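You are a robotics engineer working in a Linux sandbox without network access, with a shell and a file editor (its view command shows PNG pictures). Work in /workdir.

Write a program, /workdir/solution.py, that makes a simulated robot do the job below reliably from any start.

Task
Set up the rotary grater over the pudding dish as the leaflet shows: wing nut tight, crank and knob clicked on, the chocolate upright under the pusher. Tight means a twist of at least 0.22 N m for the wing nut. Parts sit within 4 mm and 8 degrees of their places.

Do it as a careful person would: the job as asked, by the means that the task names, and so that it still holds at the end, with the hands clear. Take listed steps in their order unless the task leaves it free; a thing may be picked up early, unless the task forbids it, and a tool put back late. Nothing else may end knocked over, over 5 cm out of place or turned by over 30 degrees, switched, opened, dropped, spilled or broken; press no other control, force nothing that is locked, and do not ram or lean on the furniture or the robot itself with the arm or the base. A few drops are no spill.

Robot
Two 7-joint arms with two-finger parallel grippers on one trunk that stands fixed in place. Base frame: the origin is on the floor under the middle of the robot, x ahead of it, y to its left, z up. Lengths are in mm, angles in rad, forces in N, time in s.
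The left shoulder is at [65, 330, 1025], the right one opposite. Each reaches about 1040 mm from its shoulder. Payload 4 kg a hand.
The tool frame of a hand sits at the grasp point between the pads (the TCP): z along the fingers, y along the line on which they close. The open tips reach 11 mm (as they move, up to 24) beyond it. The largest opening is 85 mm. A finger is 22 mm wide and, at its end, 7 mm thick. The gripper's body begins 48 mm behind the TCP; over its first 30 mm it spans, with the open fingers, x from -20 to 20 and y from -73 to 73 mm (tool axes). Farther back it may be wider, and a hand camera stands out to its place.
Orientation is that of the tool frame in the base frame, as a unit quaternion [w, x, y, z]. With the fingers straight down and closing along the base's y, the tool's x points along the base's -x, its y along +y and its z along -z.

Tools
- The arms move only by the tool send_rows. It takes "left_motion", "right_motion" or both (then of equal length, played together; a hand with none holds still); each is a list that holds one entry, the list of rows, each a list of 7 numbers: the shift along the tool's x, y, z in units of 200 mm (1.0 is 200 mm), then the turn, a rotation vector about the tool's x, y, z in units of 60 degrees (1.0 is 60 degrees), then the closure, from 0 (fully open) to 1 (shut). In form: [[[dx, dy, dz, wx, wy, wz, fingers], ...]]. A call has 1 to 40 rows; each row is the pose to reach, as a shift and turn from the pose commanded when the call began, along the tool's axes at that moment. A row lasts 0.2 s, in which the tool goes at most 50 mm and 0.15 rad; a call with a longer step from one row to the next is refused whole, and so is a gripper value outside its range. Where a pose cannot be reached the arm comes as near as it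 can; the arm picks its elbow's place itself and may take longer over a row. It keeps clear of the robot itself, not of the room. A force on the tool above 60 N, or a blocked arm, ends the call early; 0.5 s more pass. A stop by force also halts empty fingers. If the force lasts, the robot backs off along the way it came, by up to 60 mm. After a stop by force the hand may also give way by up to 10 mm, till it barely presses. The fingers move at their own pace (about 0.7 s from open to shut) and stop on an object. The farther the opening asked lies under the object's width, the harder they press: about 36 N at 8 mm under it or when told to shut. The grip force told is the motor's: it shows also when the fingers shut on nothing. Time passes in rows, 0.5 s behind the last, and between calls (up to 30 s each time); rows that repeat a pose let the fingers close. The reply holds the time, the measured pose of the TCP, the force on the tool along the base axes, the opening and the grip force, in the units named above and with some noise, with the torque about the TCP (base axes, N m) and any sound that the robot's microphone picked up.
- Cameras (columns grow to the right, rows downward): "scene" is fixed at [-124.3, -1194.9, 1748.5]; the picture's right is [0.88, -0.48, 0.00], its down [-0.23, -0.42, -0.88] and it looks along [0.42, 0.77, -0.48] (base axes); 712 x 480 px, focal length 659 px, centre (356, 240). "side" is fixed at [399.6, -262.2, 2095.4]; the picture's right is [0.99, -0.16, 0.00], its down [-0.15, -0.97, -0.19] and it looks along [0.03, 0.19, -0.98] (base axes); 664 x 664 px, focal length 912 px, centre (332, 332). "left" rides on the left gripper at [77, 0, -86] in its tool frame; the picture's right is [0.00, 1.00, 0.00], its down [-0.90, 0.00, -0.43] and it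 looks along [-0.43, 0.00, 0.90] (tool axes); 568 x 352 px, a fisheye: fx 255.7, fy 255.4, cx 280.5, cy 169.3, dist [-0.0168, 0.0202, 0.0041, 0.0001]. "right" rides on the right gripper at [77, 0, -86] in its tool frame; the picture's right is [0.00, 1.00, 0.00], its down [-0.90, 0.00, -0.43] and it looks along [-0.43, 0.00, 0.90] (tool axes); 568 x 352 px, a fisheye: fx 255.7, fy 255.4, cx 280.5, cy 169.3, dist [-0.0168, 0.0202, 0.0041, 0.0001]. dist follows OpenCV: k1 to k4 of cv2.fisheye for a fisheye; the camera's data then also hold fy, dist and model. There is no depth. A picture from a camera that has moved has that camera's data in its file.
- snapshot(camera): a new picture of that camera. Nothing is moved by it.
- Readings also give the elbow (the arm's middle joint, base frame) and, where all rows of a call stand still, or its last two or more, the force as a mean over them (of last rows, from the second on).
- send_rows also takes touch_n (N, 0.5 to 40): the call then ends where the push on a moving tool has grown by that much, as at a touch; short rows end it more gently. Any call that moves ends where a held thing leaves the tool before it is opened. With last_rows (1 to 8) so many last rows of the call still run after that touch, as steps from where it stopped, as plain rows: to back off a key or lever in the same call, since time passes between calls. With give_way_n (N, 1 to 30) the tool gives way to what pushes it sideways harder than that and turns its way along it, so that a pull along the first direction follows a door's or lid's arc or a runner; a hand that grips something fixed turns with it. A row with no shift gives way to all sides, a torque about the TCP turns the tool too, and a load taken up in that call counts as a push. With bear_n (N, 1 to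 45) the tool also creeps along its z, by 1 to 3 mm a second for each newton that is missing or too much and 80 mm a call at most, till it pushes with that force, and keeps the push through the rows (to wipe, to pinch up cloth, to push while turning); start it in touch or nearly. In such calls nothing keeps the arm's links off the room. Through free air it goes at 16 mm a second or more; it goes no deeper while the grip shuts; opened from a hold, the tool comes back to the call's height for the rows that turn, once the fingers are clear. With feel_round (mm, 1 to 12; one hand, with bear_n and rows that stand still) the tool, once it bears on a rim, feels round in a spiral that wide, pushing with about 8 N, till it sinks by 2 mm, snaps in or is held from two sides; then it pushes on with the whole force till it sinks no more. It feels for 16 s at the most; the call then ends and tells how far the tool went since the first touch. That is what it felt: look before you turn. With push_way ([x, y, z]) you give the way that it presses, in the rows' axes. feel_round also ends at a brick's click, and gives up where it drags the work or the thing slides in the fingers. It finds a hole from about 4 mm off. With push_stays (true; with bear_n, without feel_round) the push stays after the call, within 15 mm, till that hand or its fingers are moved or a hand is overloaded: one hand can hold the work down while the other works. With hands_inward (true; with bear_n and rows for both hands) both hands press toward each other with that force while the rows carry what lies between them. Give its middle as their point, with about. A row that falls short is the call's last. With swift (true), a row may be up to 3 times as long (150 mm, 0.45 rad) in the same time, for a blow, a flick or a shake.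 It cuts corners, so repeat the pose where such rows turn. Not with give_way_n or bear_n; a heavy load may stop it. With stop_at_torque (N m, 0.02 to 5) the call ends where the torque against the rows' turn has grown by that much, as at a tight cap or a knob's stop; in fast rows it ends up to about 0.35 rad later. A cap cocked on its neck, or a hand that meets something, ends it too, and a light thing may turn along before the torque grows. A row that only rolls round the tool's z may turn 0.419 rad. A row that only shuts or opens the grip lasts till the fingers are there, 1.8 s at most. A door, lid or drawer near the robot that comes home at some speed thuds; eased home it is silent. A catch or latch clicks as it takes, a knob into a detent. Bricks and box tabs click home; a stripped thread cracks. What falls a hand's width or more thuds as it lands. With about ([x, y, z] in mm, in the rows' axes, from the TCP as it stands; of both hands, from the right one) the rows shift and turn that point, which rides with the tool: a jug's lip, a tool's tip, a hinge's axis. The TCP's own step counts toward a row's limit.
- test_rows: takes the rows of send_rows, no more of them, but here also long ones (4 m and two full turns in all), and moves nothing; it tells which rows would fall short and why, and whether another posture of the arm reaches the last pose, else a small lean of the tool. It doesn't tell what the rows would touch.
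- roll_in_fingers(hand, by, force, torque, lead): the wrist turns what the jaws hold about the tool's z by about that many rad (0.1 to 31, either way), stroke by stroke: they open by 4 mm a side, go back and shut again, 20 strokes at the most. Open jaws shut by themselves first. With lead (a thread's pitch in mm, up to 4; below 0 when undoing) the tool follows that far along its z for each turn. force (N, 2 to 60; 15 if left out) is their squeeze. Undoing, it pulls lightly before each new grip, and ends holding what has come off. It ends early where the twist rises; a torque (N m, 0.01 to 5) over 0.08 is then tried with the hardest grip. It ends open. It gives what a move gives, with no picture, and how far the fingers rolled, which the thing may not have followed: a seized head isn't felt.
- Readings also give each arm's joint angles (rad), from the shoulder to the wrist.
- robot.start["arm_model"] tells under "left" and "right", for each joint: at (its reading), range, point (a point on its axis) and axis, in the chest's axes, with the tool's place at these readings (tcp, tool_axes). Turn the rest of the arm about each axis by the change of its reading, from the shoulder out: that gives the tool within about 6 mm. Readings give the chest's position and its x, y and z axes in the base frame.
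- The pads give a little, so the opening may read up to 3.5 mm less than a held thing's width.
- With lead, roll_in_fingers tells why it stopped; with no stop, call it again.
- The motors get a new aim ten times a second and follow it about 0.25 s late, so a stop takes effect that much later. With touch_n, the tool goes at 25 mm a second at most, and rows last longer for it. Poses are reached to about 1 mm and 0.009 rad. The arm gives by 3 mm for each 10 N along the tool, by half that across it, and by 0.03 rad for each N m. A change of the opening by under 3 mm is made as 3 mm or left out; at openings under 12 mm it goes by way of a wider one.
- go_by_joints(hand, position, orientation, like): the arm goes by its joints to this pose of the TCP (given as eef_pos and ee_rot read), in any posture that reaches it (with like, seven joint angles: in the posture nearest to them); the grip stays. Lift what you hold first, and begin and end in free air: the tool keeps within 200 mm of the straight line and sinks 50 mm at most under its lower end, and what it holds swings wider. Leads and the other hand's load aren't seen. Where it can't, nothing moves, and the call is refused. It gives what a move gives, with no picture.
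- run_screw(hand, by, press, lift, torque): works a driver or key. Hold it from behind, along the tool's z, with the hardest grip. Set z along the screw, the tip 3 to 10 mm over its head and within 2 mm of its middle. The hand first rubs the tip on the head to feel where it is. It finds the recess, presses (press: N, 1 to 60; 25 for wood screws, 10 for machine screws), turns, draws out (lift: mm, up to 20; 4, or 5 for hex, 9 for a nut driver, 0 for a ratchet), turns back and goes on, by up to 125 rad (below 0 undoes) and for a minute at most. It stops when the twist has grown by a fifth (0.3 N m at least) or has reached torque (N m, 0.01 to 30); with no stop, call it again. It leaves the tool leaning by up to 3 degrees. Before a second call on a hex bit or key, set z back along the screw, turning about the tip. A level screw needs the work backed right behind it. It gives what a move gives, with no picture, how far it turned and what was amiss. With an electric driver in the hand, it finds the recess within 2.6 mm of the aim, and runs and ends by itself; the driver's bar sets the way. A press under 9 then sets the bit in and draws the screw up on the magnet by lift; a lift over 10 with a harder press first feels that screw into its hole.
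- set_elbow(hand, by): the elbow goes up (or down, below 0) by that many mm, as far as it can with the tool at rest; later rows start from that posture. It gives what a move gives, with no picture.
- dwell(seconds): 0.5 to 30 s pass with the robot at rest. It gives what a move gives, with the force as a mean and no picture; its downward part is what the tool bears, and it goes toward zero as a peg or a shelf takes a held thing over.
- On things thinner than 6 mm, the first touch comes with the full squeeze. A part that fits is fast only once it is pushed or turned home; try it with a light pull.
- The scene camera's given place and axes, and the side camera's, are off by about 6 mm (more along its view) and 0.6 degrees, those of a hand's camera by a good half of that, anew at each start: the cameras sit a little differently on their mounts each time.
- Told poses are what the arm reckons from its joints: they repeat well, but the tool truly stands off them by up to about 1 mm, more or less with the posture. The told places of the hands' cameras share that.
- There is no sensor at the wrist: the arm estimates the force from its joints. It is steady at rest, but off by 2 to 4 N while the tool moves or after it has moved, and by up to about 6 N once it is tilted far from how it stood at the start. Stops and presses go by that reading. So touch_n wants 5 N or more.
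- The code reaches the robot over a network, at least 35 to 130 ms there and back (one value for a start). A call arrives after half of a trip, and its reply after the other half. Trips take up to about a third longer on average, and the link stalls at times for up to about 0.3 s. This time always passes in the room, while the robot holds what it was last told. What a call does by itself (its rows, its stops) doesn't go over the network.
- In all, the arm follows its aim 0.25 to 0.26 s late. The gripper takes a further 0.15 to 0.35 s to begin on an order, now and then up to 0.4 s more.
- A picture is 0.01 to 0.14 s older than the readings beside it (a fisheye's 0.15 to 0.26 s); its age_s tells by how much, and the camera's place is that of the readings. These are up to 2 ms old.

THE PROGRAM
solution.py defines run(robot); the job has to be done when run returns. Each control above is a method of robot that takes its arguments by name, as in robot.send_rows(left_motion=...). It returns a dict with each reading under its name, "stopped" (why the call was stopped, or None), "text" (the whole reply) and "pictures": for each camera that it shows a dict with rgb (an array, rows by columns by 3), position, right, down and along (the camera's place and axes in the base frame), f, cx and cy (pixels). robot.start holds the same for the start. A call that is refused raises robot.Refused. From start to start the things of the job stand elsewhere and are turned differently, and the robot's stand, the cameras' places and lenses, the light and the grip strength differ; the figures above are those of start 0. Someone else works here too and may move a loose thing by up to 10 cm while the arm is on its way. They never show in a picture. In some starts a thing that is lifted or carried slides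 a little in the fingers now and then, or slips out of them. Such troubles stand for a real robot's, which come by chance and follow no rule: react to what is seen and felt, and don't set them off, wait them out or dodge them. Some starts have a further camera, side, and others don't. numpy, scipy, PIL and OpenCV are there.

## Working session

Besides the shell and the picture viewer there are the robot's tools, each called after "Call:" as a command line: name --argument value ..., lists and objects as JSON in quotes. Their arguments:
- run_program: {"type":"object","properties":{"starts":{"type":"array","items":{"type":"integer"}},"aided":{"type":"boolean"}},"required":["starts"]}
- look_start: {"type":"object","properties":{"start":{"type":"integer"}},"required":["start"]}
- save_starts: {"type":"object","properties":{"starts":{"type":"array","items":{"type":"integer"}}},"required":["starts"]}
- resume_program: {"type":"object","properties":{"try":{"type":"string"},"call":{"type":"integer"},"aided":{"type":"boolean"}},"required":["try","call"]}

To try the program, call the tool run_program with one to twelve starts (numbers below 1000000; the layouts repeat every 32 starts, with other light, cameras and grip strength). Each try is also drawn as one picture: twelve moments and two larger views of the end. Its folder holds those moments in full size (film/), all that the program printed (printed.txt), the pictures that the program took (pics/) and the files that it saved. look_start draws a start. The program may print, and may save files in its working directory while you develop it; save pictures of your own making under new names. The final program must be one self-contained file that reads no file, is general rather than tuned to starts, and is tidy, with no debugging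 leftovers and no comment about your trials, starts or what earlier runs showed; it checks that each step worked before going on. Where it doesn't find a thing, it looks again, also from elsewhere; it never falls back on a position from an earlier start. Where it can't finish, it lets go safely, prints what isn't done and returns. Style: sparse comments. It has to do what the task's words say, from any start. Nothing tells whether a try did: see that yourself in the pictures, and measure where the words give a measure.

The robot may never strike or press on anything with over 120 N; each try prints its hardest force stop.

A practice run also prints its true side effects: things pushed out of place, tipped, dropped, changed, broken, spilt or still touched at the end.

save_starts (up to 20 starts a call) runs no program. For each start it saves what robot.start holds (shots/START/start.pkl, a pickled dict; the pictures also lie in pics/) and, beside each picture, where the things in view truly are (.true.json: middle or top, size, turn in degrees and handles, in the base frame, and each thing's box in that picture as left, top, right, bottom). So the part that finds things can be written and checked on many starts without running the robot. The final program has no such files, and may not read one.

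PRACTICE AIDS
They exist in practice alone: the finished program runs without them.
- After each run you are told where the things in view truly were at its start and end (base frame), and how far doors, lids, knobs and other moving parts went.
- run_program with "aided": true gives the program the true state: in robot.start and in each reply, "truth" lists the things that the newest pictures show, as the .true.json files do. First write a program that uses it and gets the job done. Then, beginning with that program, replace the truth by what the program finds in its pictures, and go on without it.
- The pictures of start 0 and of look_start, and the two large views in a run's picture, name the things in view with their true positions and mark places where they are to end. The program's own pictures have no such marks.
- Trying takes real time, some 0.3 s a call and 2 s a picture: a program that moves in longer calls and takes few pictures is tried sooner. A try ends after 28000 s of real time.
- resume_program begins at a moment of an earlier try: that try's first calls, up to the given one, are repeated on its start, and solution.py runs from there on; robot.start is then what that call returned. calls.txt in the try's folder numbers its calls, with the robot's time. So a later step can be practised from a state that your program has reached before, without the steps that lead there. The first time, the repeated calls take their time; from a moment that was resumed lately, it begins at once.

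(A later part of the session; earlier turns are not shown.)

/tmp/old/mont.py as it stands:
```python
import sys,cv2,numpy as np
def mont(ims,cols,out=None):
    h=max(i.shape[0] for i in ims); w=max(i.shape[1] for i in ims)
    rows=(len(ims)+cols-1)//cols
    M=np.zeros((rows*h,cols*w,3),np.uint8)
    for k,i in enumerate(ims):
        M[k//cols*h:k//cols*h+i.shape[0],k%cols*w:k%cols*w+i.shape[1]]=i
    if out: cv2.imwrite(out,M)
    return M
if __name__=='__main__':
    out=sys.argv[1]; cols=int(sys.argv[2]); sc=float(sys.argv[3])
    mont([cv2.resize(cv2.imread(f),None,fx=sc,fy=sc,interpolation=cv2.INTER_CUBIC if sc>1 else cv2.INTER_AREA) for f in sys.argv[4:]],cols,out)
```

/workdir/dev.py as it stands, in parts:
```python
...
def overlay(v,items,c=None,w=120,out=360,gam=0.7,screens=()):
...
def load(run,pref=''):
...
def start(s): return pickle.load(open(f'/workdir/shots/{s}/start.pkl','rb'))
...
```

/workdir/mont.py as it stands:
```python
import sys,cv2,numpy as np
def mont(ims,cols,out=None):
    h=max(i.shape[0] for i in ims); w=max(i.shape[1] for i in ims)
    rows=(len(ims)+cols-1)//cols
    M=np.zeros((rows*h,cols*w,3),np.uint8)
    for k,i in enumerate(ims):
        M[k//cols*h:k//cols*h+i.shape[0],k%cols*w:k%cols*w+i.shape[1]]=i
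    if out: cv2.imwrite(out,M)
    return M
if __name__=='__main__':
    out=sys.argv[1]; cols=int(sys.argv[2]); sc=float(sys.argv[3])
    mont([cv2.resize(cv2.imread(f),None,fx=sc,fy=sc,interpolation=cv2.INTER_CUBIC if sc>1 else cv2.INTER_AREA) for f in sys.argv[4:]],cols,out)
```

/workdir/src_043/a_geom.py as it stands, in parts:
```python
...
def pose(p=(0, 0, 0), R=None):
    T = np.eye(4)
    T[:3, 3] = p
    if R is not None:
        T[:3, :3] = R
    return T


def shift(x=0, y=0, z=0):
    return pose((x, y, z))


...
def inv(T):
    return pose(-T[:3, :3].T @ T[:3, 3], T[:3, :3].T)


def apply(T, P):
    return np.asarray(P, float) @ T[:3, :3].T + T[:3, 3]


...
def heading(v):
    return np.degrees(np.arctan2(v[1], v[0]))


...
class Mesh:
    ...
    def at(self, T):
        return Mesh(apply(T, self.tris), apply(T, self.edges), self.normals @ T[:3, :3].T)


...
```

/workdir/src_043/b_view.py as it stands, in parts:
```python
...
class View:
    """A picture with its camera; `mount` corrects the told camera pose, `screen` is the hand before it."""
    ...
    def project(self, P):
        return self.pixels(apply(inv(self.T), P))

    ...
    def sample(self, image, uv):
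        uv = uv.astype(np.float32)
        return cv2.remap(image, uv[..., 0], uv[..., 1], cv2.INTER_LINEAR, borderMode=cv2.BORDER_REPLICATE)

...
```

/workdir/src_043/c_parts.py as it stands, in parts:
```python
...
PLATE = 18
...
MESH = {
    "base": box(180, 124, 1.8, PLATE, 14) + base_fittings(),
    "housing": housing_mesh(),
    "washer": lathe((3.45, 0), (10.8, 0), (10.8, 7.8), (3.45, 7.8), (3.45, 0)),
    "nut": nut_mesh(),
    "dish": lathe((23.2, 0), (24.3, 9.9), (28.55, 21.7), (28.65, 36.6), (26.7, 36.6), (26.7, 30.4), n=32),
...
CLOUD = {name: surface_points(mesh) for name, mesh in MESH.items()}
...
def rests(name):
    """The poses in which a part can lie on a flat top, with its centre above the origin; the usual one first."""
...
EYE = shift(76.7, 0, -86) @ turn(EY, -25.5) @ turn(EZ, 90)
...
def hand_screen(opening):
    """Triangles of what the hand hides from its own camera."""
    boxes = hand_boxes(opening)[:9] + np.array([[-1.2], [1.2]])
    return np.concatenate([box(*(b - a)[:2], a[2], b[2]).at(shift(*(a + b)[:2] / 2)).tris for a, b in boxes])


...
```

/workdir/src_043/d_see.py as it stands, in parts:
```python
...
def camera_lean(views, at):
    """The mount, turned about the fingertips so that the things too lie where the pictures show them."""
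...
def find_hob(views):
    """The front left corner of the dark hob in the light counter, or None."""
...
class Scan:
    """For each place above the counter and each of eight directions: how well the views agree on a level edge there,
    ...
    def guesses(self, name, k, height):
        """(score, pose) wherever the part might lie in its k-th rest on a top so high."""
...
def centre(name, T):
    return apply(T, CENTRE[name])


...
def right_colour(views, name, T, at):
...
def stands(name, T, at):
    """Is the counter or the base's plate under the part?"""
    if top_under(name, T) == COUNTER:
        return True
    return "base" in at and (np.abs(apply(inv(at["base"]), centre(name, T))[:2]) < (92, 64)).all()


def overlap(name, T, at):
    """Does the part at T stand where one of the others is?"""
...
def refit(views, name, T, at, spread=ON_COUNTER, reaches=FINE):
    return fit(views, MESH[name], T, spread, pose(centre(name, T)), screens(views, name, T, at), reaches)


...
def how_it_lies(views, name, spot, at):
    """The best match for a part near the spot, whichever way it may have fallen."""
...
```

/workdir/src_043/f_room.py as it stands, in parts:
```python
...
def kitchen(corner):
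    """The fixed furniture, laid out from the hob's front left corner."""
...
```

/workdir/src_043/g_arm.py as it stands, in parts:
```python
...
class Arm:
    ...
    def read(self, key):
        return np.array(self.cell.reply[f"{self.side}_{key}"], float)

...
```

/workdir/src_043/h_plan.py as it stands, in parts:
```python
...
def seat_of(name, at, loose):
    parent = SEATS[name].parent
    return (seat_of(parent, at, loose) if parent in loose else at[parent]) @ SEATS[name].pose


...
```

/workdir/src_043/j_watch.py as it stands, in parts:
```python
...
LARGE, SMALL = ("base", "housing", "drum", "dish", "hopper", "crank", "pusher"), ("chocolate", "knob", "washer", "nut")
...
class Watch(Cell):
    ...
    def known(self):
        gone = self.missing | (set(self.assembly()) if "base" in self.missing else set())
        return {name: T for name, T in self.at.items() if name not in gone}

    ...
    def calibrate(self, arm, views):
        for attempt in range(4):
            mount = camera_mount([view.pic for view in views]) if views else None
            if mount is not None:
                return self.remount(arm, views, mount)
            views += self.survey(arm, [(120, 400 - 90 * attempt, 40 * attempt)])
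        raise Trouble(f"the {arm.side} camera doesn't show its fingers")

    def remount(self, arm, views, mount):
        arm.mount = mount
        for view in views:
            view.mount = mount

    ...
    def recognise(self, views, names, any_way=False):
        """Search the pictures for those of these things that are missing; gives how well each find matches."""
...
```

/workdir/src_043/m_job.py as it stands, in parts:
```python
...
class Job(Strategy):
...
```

```bash
cd /workdir && cat src/b_view.py src/g_arm.py; cat dev_tail.py; cat runs/043_start75/pics/118_right.json
```

```text
# ---------------------------------------------------------------- pictures

class View:
    """A picture with its camera; `mount` corrects the told camera pose, `screen` is the hand before it."""

    def __init__(self, pic, mount=None, screen=None):
        self.pic, self.screen = pic, screen
        R = np.c_[pic["right"], pic["down"], pic["along"]]
        self.told = pose(pic["position"], Rotation.from_matrix(R).as_matrix())
        self.mount = np.eye(4) if mount is None else mount
        self.rgb = pic["rgb"].astype(np.float32)
        r, g, b = self.rgb.transpose(2, 0, 1)
        light = cv2.GaussianBlur((r + g + b) / 3, (0, 0), 0.6)
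        tint = [cv2.GaussianBlur(c, (0, 0), 0.8) for c in (1.2 * (r - g), 2.0 * (g - b))]
        self.channels = np.dstack([light, *tint]) * (100 / np.percentile(light[light > 8], 75))

    @property
    def T(self):
        return self.told @ self.mount

    def pixels(self, C):
        """Picture coordinates of points in the camera's frame."""
        p = self.pic
        x, y, z = np.moveaxis(C, -1, 0)
        if p.get("model") == "fisheye":
            r = np.hypot(x, y) + 1e-9
            t = np.arctan2(r, z)
            k, t2 = p["dist"], t * t
            scale = t * (1 + t2 * (k[0] + t2 * (k[1] + t2 * (k[2] + t2 * k[3])))) / r
        else:
            scale = 1 / np.maximum(z, 1e-3)
        return np.stack([p["cx"] + p["f"] * x * scale, p["cy"] + p.get("fy", p["f"]) * y * scale], -1)

    def project(self, P):
        return self.pixels(apply(inv(self.T), P))

    def shows(self, uv, margin=4):
        h, w = self.rgb.shape[:2]
        u, v = uv[..., 0], uv[..., 1]
        ok = (u > margin) & (u < w - 1 - margin) & (v > margin) & (v < h - 1 - margin)
        if self.pic.get("model") == "fisheye":
            ok &= np.hypot(u - self.pic["cx"], v - self.pic["cy"]) < 0.47 * w - margin
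        return ok

    @cached_property
    def behind_hand(self):
        mask = np.zeros(self.rgb.shape[:2], np.uint8)
        for corners in self.project(self.screen):
            cv2.fillConvexPoly(mask, corners.round().astype(np.int32), 1)
        return cv2.dilate(mask, np.ones((9, 9), np.uint8))

    def blind(self, points):
        """The pixels that show the hand, or the things that these points cover."""
        mask, uv = np.zeros_like(self.behind_hand), self.project(points)
        u, v = uv[self.shows(uv, 0)].round().astype(int).T
        mask[v, u] = 1
        return self.behind_hand | cv2.erode(cv2.dilate(mask, np.ones((13, 13), np.uint8)), np.ones((9, 9), np.uint8))

    def sees(self, uv, blind=None):
        """Which places of the picture show what lies beyond the hand."""
        return self.shows(uv) & (self.sample(self.behind_hand if blind is None else blind, uv) == 0)

    def sample(self, image, uv):
        uv = uv.astype(np.float32)
        return cv2.remap(image, uv[..., 0], uv[..., 1], cv2.INTER_LINEAR, borderMode=cv2.BORDER_REPLICATE)

    def edge_points(self, mesh, T, screens=(), step=2.5):
        """Visible edge points of the mesh at T: edge index, place along it, picture normal, is it an outline."""
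        M = inv(self.T) @ T
        eye = inv(M)[:3, 3]
        sight = unit(eye - mesh.edges.mean(1))
        facing = (mesh.normals * sight[:, None]).sum(2)
        outline = (facing[:, 0] > 0) != (facing[:, 1] > 0)
        crease = (facing.min(1) > 0) & ((mesh.normals[:, 0] * mesh.normals[:, 1]).sum(1) < 0.8)
        idx = np.flatnonzero(outline | crease)
        ends = self.pixels(apply(M, mesh.edges[idx]))
        total = np.r_[0, np.cumsum(np.minimum(np.linalg.norm(ends[:, 1] - ends[:, 0], axis=1), 600))]
        at = np.arange(step / 2, total[-1], step)
        k = np.searchsorted(total, at) - 1
        idx, s = idx[k], ((at - total[k]) / np.diff(total)[k])[:, None]
        a, b = mesh.edges[idx, 0], mesh.edges[idx, 1]
        P = a + s * (b - a)
        uv = self.pixels(apply(M, P))
        way = unit(self.pixels(apply(M, P + 0.2 * unit(b - a))) - uv)
        normal = np.c_[way[:, 1], -way[:, 0]]
        out = unit(mesh.normals[idx].sum(1))
        normal *= np.sign(((self.pixels(apply(M, P + 0.2 * out)) - uv) * normal).sum(1) + 1e-12)[:, None]
        keep = self.shows(uv)
        if keep.any():
            keep &= ~hidden(P + 0.15 * out, mesh.tris, eye)
        for tris in screens:
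            if keep.any():
                keep &= ~hidden(apply(T, P), tris, self.T[:3, 3])
        return idx[keep], s[keep], normal[keep], outline[idx[keep]]

    def find_edges(self, uv, normal, reach, span):
        """Offset along each normal of the likeliest edge, looking `span` pixels to both sides, and its strength."""
        steps = np.arange(-reach - 1, reach + 1.01, 0.5)
        line = uv[:, None] + steps[None, :, None] * normal[:, None]
        side = (np.c_[-normal[:, 1], normal[:, 0]] * span[:, None])[:, None]
        profile = sum(self.sample(self.channels, line + k * side) for k in np.linspace(-1, 1, 5)) / 5
        slope = np.linalg.norm(profile[:, 2:] - profile[:, :-2], axis=2)
        mid = slope[:, 1:-1]
        peak = (mid >= slope[:, :-2]) & (mid >= slope[:, 2:])
        best = (peak * mid / (mid + 8) * np.exp(-0.5 * (steps[2:-2] / (0.7 * reach)) ** 2)).argmax(1)
        i = np.arange(len(uv))
        a, b, c = slope[i, best], slope[i, best + 1], slope[i, best + 2]
        fine = np.clip(0.5 * (a - c) / np.minimum(a - 2 * b + c, -1e-6), -0.5, 0.5)
        return steps[2:-2][best] + 0.5 * fine, b * peak[i, best]


# ---------------------------------------------------------------- the arms

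class Trouble(Exception):
    """A step went wrong and can be tried again."""


class NoWay(Trouble):
    """An arm finds no free way to its goal."""


class Lost(Exception):
    """The job can't be finished."""


def between(A, B, s):
    return pose(A[:3, 3] + s * (B[:3, 3] - A[:3, 3]), A[:3, :3] @ rot(s * rotvec(inv(A) @ B)))


class Arm:
    def __init__(self, cell, side):
        self.cell, self.side = cell, side
        self.chain = Chain(cell.reply["arm_model"][side], vec(*cell.reply["chest position"]))
        self.mount = np.eye(4)
        self.closure = float(np.clip(1 - self.opening / 85, 0, 1))
        self.holds = self.held = self.width = None

    def read(self, key):
        return np.array(self.cell.reply[f"{self.side}_{key}"], float)

    T = property(lambda self: read_pose(self.cell.reply, self.side))
    q = property(lambda self: self.read("joint angles"))
    force = property(lambda self: self.read("contact_force"))
    moment = property(lambda self: self.read("moment"))
    opening = property(lambda self: float(self.read("opening")))

    def rows(self, poses):
        steps = [inv(self.T) @ T for T in poses]
        return [[[*(D[:3, 3] / 200).tolist(), *(rotvec(D) / np.radians(60)).tolist(), self.closure] for D in steps]]

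    def follow(self, poses, **options):
        """Through these poses, a row each; more rows where a step is too long for one."""
        path = []
        for A, B in zip([self.T, *poses], poses):
            far, turned = gap(A, B)
            n = int(max(far / 45, turned / 8.2)) + 1
            path += [between(A, B, k / n) for k in range(1, n + 1)]
        reply = self.cell.call("send_rows", **{self.side + "_motion": self.rows(path[:40])}, **options)
        return reply if len(path) <= 40 or self.mishap(reply) else self.follow(path[40:], **options)

    def move(self, T, step=25, rest=1, **options):
        """Straight to T, `step` mm a row."""
        far, turned = gap(self.T, T)
        n = int(max(far / step, turned / 7)) + 1
        return self.follow([between(self.T, T, k / n) for k in range(1, n + 1)] + [T] * rest, **options)

    def slide(self, d, **options):
        return self.move(moved(self.T, d), **options)

    def go(self, T, **options):
        self.check(self.move(T, **options))

    def open_to(self, opening, T=None):
        self.closure = float(np.clip(1 - opening / 85, 0, 1))
        return self.follow([self.T if T is None else T] * 3)

    def hop(self, q, T=None, splits=2):
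        """Through free air to the posture q."""
        T = self.chain.forward(q)[2][0] if T is None else T
        try:
            reply = self.cell.call("go_by_joints", hand=self.side, position=T[:3, 3].tolist(), orientation=quaternion(T), like=q.tolist())
        except self.cell.robot.Refused:
            if splits:
                self.hop(self.q + 0.45 * (q - self.q), None, splits - 1)
                return self.hop(q, T, splits - 1)
            reply = self.move(T)
        self.check(reply)

    def mishap(self, reply):
        if self.holds and self.opening < self.width - 5:
            return f"the {self.holds} has slipped out of the fingers"
        if "out of reach" in reply["text"] or "leant on" in reply["text"]:
            return f"the {self.side} arm is hindered"
        return reply["stopped"]

    def check(self, reply):
        if self.mishap(reply):
            raise Trouble(self.mishap(reply))

    def view(self, reply):
        return View(reply["pictures"][self.side], self.mount, apply(self.T, hand_screen(self.opening)))

    def look(self):
        self.cell.call("dwell", seconds=0.5)
        return self.view(self.cell.robot.snapshot(camera=self.side))


# ---- dev logging
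import pickle, time, traceback, functools, sys
np.set_printoptions(precision=1, suppress=True, linewidth=220)
_LOG = open('trace.txt', 'w'); _N = [0]; _T0 = time.time(); _JOB = []; _TAG = ['']; _DEPTH = [0]
NAMES={'grater base':'base','grater housing':'housing','thick washer':'washer','pudding dish':'dish','grater drum':'drum','grater hopper':'hopper','chocolate chunk':'chocolate','grater pusher':'pusher','wing nut':'nut','grater crank':'crank','crank knob':'knob','drum rest':'rest'}
CAP = 4200; _TROUBLES = [0]
class _Cap(BaseException): pass
def log(*a):
    print(f'[{_N[0]} {time.time()-_T0:.0f}s]', ' ' * _DEPTH[0], *a, file=_LOG, flush=True)
def _state(job):
    return dict(at=dict(job.at), loose=set(job.loose), missing=set(job.missing), corner=job.corner, tight=getattr(job,'tight',False), screwed=getattr(job,'screwed',0), moves=Counter(job.detours),
                arms={a.side: (a.mount, a.closure, a.holds, a.held, a.width) for a in job.arms}, n=_N[0])
class _Robot:
    def __init__(s, robot): s.r = robot; s.start = robot.start; s.Refused = robot.Refused
    def __getattr__(s, name):
        def f(**kw):
            if time.time() - _T0 > CAP or _TROUBLES[0] > 6: raise _Cap()
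            try: r = getattr(s.r, name)(**kw)
            except s.Refused as e:
                log('REFUSED', name, str(e)[:300]); raise
            _N[0] += 1
            if name in ('send_rows', 'go_by_joints') and _JOB:
                with open('q.pkl', 'ab') as o: pickle.dump((_N[0], _TAG[0], name, kw, {a.side: (a.q, a.T, np.array(r[a.side + '_joint angles']), read_pose(r, a.side), np.array(r[a.side + '_elbow'])) for a in _JOB[0].arms}), o)
            if name == 'snapshot':
                j = _JOB[0]; cam = kw['camera']
                rec = dict(tag=f'{_TAG[0]}@{_N[0]}', cam=cam, pic=r['pictures'][cam], truth=r.get('truth'), left=j.left.T, right=j.right.T, op=(j.left.opening, j.right.opening), mount=getattr(getattr(j, cam, None), 'mount', None), state=_state(j))
                with open('log.pkl', 'ab') as o: pickle.dump(rec, o)
                s.truth = {NAMES[t['name']]: t for t in r.get('truth') or [] if t['name'] in NAMES}
            else:
                ex = [l for l in r['text'].split('\n') if l.strip() and not l.startswith(('left_','right_','chest','clock','truth','left joints','right joints','stops so far','hardest press'))]
                side = kw.get('hand') or ('left' if 'left_motion' in kw else 'right' if 'right_motion' in kw else None)
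                opts = {k: v for k, v in kw.items() if k in ('touch_n', 'feel_round', 'stop_at_torque')}
                for sd in ([side] if side and not ('left_motion' in kw and 'right_motion' in kw) else ['left','right'] if side else []):
                    log('  .', name[:4], sd[0], np.array(r[sd + '_eef_pos']), 'F', np.array(r[sd + '_contact_force']), 'Mz', r[sd + '_moment'][2], *(['sw', round(heading((inv(_JOB[0].at['base']) @ read_pose(r, sd))[:3, 2]) - 90), round(_JOB[0].screwed), 'nut', [(t['yaw'], t['centre'][2]) for t in r.get('truth') or [] if t['name'] == 'wing nut']] if _TAG[0].startswith('tighten') else []), 'op', r[sd + '_opening'], opts or '', ' | '.join(ex)[:260], *(['q', r[sd + '_joint angles']] if 'out of reach' in r['text'] or 'leant' in r['text'] else []))
                if not side and ex: log('  .', name, ' | '.join(ex)[:260])
            return r
        return f
def _mid(name):
    P = MESH[name].tris.reshape(-1, 3); return (P.min(0) + P.max(0)) / 2
def _err(job, name):
    t = getattr(job.robot, 'truth', {}).get(name)
    return '' if t is None or name not in job.at else f"err {apply(job.at[name], _mid(name)) - t['centre']} tilt {t.get('tilt')} yaw {t.get('yaw')}"
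def _show(x):
    if isinstance(x, Plan):
        E = x.goal.pose @ inv(x.held)
        return f'<{x.name} {x.arm.side} c{x.cost:.0f} w{x.width:.0f} lean {lean(x.pick):.0f}/{lean(E):.0f} cam {E[2,0]:.1f} n{len(x.poses)} to {x.goal.pose[:3,3]}>'
    if isinstance(x, Arm): return x.side
    if isinstance(x, Match): return f'M({x.share:.2f},{x.length})'
    if isinstance(x, (str, bool, float, np.floating)): return f'{x:.2f}' if isinstance(x, (float, np.floating)) else str(x)
    if isinstance(x, tuple): return ' '.join(map(_show, x))
    return ''
def _wrap(cls, name, tag=False, quiet=False):
    f = getattr(cls, name)
    @functools.wraps(f)
    def g(self, *a, **k):
        if tag: _TAG[0] = name + '_' + next((x.name if isinstance(x, Plan) else x for x in a if isinstance(x, (Plan, str))), '')
        if not quiet: log(name, *map(_show, a))
        _TROUBLES[0] += name == 'recover' and _TAG[0] != 'finish'
        if name == 'finish': _TAG[0] = 'finish'
        if name in ('set_down', 'find_missing', 'turn_base'): _EV.append(name + (':' + a[0].name if a else ''))
        if name == 'step':
            with open('steps.pkl', 'ab') as o: pickle.dump(_state(self), o)
        _DEPTH[0] += 1; before = dict(self.at); _BEST[0] = Match(None, 0, 0)
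        try: r = f(self, *a, **k)
        except Exception as e:
            _DEPTH[0] -= 1
            if not hasattr(e, 'told'): log('!!', name, repr(e)[:200]); e.told = 1
            raise
        _DEPTH[0] -= 1
        if name == 'locate_crank': log(name, _show(r), 'swing', round(np.degrees(np.arcsin(self.at['crank'][2, 1])), 1), _err(self, 'crank'))
        elif name == 'locate_chocolate':
            t = self.robot.truth; log(name, _show(r), 'true', (vec(*t['chocolate']['centre']) - t['hopper']['centre']) @ self.at['housing'][:3, :3] if 'chocolate' in t and 'hopper' in t else ''); _EV.append(f'choc{np.round(r,1)}')
            if FORCE and self.landings == 0: return 9, 0, 0
        elif name == 'examine':
            log('   examined', a[0], 'missing' if a[0] in self.missing else '', centre(a[0], self.at[a[0]]), np.round(self.at[a[0]][2, :3], 2).tolist(), _err(self, a[0]), _WAYS)
        elif name == 'watch':
            if self.missing: log('watch missing', self.missing)
        elif name == 'shut_in':
            if r: log('shut_in', a[0])
        elif name.startswith('locate') or name == 'sits':
            n = a[1] if name == 'locate' else 'base' if name == 'locate_assembly' else a[1].holds if name == 'locate_in_hand' else 'nut' if name == 'locate_wings' else a[0]
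            T = _BEST[0].pose if name == 'sits' and _BEST[0].pose is not None and n != 'chocolate' else self.at[n]
            log(name, n, _show(_BEST[0]), _show(r), 'moved', centre(n, T) - centre(n, before[n]), f'{apart(n, T, before[n])[1]:.1f}deg', _err(self, n))
        elif name == 'recognise':
            for n in self.at:
                if n not in before or before[n] is not self.at[n]: log('   found', n, centre(n, self.at[n]), self.at[n][2, :3], _err(self, n))
            log('   missing', self.missing)
        elif _show(r) and name != 'step': log(name, '->', _show(r))
        return r
    setattr(cls, name, g)
_EV = []; _LAST = [None]; _BEST = [Match(None, 0, 0)]
_fit0 = fit
def fit(*a, **k):
    _LAST[0] = _fit0(*a, **k); _BEST[0] = max(_BEST[0], _LAST[0], key=share); return _LAST[0]
for _n in ('step', 'next_move', 'lay_anew', 'insert', 'click_on', 'let_go', 'recover', 'back_drum', 'recognise', 'nut_postures', 'make_way', 'clear_round', 'finish'):
    if hasattr(Job, _n): _wrap(Job, _n)
for _n in ('examine', 'take', 'set_down', 'seat', 'tighten', 'aim', 'find_missing', 'get_bearings', 'turn_base', 'inspect', 'confirm'):
    if hasattr(Job, _n): _wrap(Job, _n, True, _n == 'confirm')
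for _n in ('locate', 'locate_assembly', 'locate_in_hand', 'sits', 'locate_crank', 'locate_wings', 'locate_chocolate', 'watch', 'shut_in'): _wrap(Job, _n, quiet=True)
_WAYS = []; _search0 = search; _lies0 = how_it_lies
def search(scan, views, name, at, ways, ruled_out, tries):
    m = _search0(scan, views, name, at, ways, ruled_out, tries)
    if len(ways) == 1 and m.pose is not None: _WAYS.append((*ways[0], round(float(m.share), 2)))
    return m
def how_it_lies(*a):
    _WAYS.clear(); m = _lies0(*a); _WAYS.append(round(float(m.share), 2)); return m
_rel0 = Wrench.release
def _rel(self):
    r = _rel0(self); log('   strain', round(r, 2), 'idle', round(self.idle, 2)); return r
Wrench.release = _rel
_tighten0 = Job.tighten
def _tighten(self):
    _tighten0(self); _EV.append(f'turns{self.screwed/360:.2f}')
    if STOP == 'tighten': raise _Cap()
Job.tighten = _tighten
STOP = None
_init0 = Job.__init__
def _init(self, robot):
    _init0(self, robot); _JOB.append(self)
Job.__init__ = _init
_run0 = run
RESUME = FORCE = UNTIGHT = None
def run(robot):
    if RESUME:
        import glob
        d = glob.glob(f'/workdir/runs/{RESUME[0]}')[0]; S = []
        with open(d + '/steps.pkl', 'rb') as f:
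            while f.peek(1): S.append(pickle.load(f))
        st = [s for s in S if s['n'] == RESUME[1]][-1]; _N[0] = st['n']
        robot.start.setdefault('arm_model', pickle.load(open('/workdir/shots/0/start.pkl', 'rb'))['arm_model'])
        def bearings(job):
            job.at, job.loose, job.missing, job.corner, job.tight, job.detours = (st[k] for k in ('at', 'loose', 'missing', 'corner', 'tight', 'moves'))
            job.tight = job.tight and not UNTIGHT; job.oriented = True; job.room = kitchen(job.corner); job.screwed = st.get('screwed', 0)
            for a in job.arms: a.mount, a.closure, a.holds, a.held, a.width = st['arms'][a.side]
        Job.get_bearings = bearings
    try: _run0(_Robot(robot))
    except _Cap: log('CAP'); print('CAP')
    except Exception:
        log(traceback.format_exc()); print(traceback.format_exc()[-300:])
    try:
        j = _JOB[0]; print('summary', ' '.join(_EV))
    except Exception: pass
    log('END', _JOB[0].reply['clock'], 'loose', _JOB[0].loose); print('calls', _N[0], 'real', round(time.time() - _T0), 'loose', _JOB[0].loose)
{"position": [424.1, 50.1, 1188.4], "right": [-0.6397, -0.7687, 0.0032], "down": [-0.7662, 0.6373, -0.0829], "along": [0.0617, -0.0555, -0.9965], "f": 255.7, "cx": 280.5, "cy": 169.3, "fy": 255.4, "dist": [-0.0168, 0.0202, 0.0041, 0.0001], "model": "fisheye", "age_s": 0.175}
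```

```bash
cd /workdir && cat > v/r75.py <<'EOF'
exec(open('/workdir/dev.py').read())
D='/workdir/runs/043_start75/pics/'
def pv(n,op=85,mount=None):
    pic=json.load(open(D+n+'.json')); pic['rgb']=cv2.imread(D+n+'.png')[...,::-1].copy()
    v=View(pic,mount); v.screen=apply(v.told@inv(EYE),hand_screen(op)); return v
class R: start=start(11)
j=Job(R)
L=[pv(n+'_left') for n in ('012','022','028')]; Rv=[pv(n+'_right') for n in ('040','043','047','051','054','061')]
j.corner=find_hob([pv('000_left'),pv('000_right')]); print(j.corner)
j.room=kitchen(j.corner); seen={j.left:L,j.right:Rv}
for a in j.arms: j.calibrate(a,seen[a])
views=L+Rv
print(j.recognise(views,LARGE))
for arm in (j.right,j.left,j.right):
    j.remount(arm, seen[arm], camera_lean(seen[arm], j.at))
    for name, T in j.at.items(): j.at[name] = refit(views, name, T, j.at).pose
print(j.recognise(views,SMALL))
j.at['housing']=seat_of('housing',j.at,j.loose); j.loose.discard('housing')
pickle.dump((j.at,j.corner,j.right.mount),open('/tmp/r75.pkl','wb'))
j.missing={'washer'}
V=[pv(n+'_right',85,j.right.mount) for n in ('118','122','126')]
for aw in (False,True):
    j.missing={'washer'}
    print(aw,j.recognise(V,LARGE+SMALL,aw),centre('washer',j.at['washer']),j.at['washer'][2,:3])
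    if not aw: T1=j.at['washer']
W=[pv(n+'_right',85,j.right.mount) for n in ('133','141','145')]
j.missing={'washer'}
m=how_it_lies(W,'washer',centre('washer',T1),j.known()); print(m.share,m.length,centre('washer',m.pose),m.pose[2,:3], 'drum',centre('drum',j.at['drum']), apply(inv(j.at['drum']),centre('washer',m.pose)), apply(inv(j.at['drum']),centre('washer',T1)))
mont([overlay(v,[(MESH['washer'],T1)],w=140) for v in V]+[overlay(v,[(MESH['washer'],m.pose)],w=200) for v in W],3,'/tmp/m.png')
EOF
./py v/r75.py
```

```text
[ 394 -262]
{'base': np.float64(0.5251702412015529), 'housing': np.float64(0.7885555702391962), 'drum': np.float64(0.6320364238410597), 'dish': np.float64(0.669581511555278), 'hopper': np.float64(0.8038404726735601), 'crank': np.float64(0.7555769230769231), 'pusher': np.float64(0.561623884944475)}
{'chocolate': np.float64(0.9274305555555556), 'knob': np.float64(0.856675392670157), 'washer': np.float64(0.8808262711864406), 'nut': np.float64(0.6838235294117646)}
False {'washer': np.float64(0.5105162523900575)} [627.66  77.04 903.9 ] [ 0. -0.  1.]
True {'washer': np.float64(0.5062034739454094)} [342.25 253.79 910.71] [-0.99  0.13  0.  ]
0.8181818181818182 18.0 [651.5   85.89 910.71] [ 0.99  0.13 -0.  ] drum [648.87  49.8  928.8 ] [ 18.09 -22.49  88.85] [24.9   2.2  94.96]
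```

View /tmp/m.png

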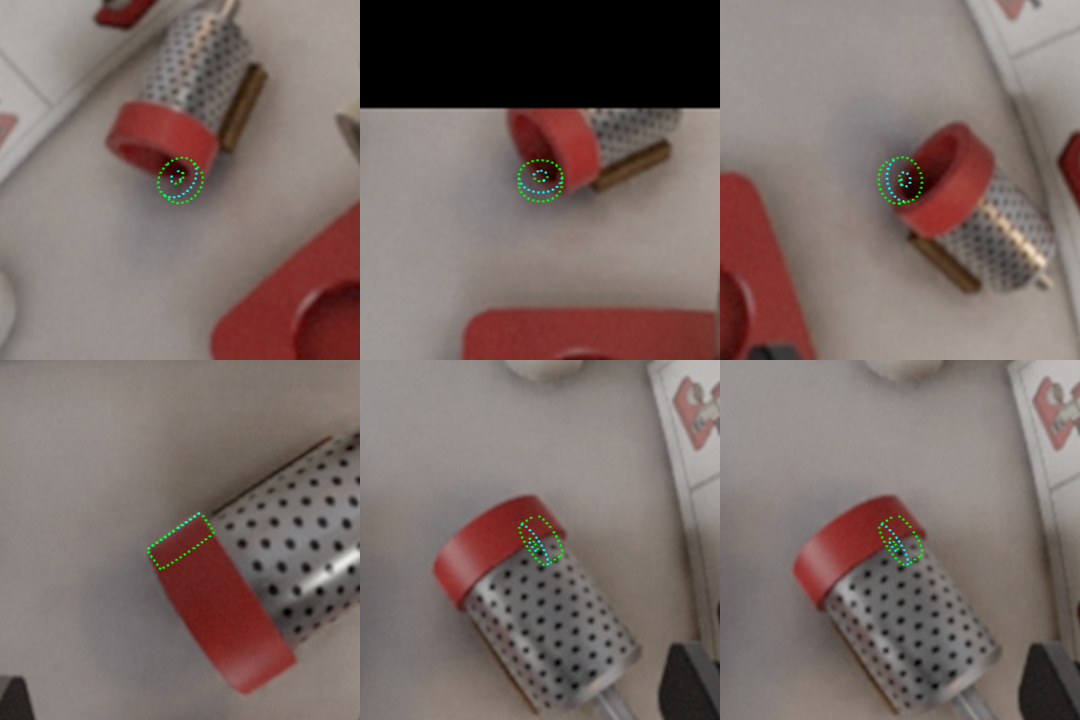

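```bash
cd /workdir && cat > v/r75b.py <<'EOF'
exec(open('/workdir/dev.py').read())
D='/workdir/runs/043_start75/pics/'
def pv(n,op=85,mount=None):
    pic=json.load(open(D+n+'.json')); pic['rgb']=cv2.imread(D+n+'.png')[...,::-1].copy()
    v=View(pic,mount); v.screen=apply(v.told@inv(EYE),hand_screen(op)); return v
at,corner,mount=pickle.load(open('/tmp/r75.pkl','rb')); at.pop('washer')
V=[pv(n+'_right',85,mount) for n in ('118','122','126')]
T=shift(444,78,918)
print('base',at['base'][:3,3], heading(at['base'][:3,0]))
print(stands('washer',T,at),right_colour(V,'washer',T,at),overlap('washer',T,at)); m=refit(V,'washer',T,at); print(m.share,m.length,m.pose[:3,3])
for view in V:
    P=apply(T,CLOUD['washer'][::3]); uv=view.project(P)[None]; r,g,_=view.sample(view.rgb,uv)[0].T; print(np.median((r-g)/(r+g+1)),np.median(view.sample(view.channels,uv)[0][:,0]))
P=apply(T,CLOUD['washer']); print((cKDTree(apply(at['base'],CLOUD['base'])).query(P)[0]<3.5).mean())
scan=Scan(V,corner+(-60,-60),corner+(330,540),{k:A for k,A in at.items() if k!='base'})
ways=[(k,h) for h in (0,PLATE) for k in range(len(rests('washer')))]
G=sorted(((g,w) for w in ways for g in scan.guesses('washer',*w)),key=lambda g:-g[0][0])
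for (s,A),w in G[:25]: print(round(s,2),w,centre('washer',A),stands('washer',A,at),right_colour(V,'washer',A,at),overlap('washer',A,at))
EOF
./py v/r75b.py
```

```text
base [485.86  20.14 899.88] -89.0965255530852
True False False
0.9424216765453005 96.0 [442.49  77.66 918.  ]
0.33431926 16.872677
0.27837837 19.157032
0.32781863 15.455384
0.42857142857142855
0.69 (0, 18) [442.   78.  921.9] True False False
0.68 (0, 18) [442.   78.  921.9] True False False
0.61 (0, 0) [444.   78.  903.9] True False False
0.61 (0, 0) [444.   78.  903.9] True False False
0.5 (1, 18) [448.    78.   928.71] True False False
0.49 (1, 18) [448.    78.   928.71] True True False
0.48 (1, 18) [448.    80.   928.71] True True False
0.48 (1, 18) [448.    80.   928.71] True False False
0.48 (1, 0) [450.    78.   910.71] True True True
0.47 (1, 0) [450.    78.   910.71] True False True
0.47 (1, 18) [448.    78.   928.71] True True False
0.47 (1, 18) [448.    78.   928.71] True False False
0.47 (1, 0) [450.    78.   910.71] True True False
0.46 (1, 0) [450.    78.   910.71] True False False
0.45 (1, 0) [448.    80.   910.71] True True True
0.44 (1, 0) [448.    80.   910.71] True True True
0.43 (1, 18) [448.    76.   928.71] True False False
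0.43 (1, 18) [448.    76.   928.71] True False False
0.42 (1, 18) [448.    76.   928.71] True True False
0.41 (1, 0) [450.    76.   910.71] True True True
0.41 (1, 0) [448.    76.   910.71] True True False
0.4 (1, 0) [436.    78.   910.71] True True False
0.39 (1, 18) [446.    82.   928.71] True False False
0.39 (1, 0) [448.    82.   910.71] True True True
0.39 (1, 0) [436.    80.   910.71] True True False
```

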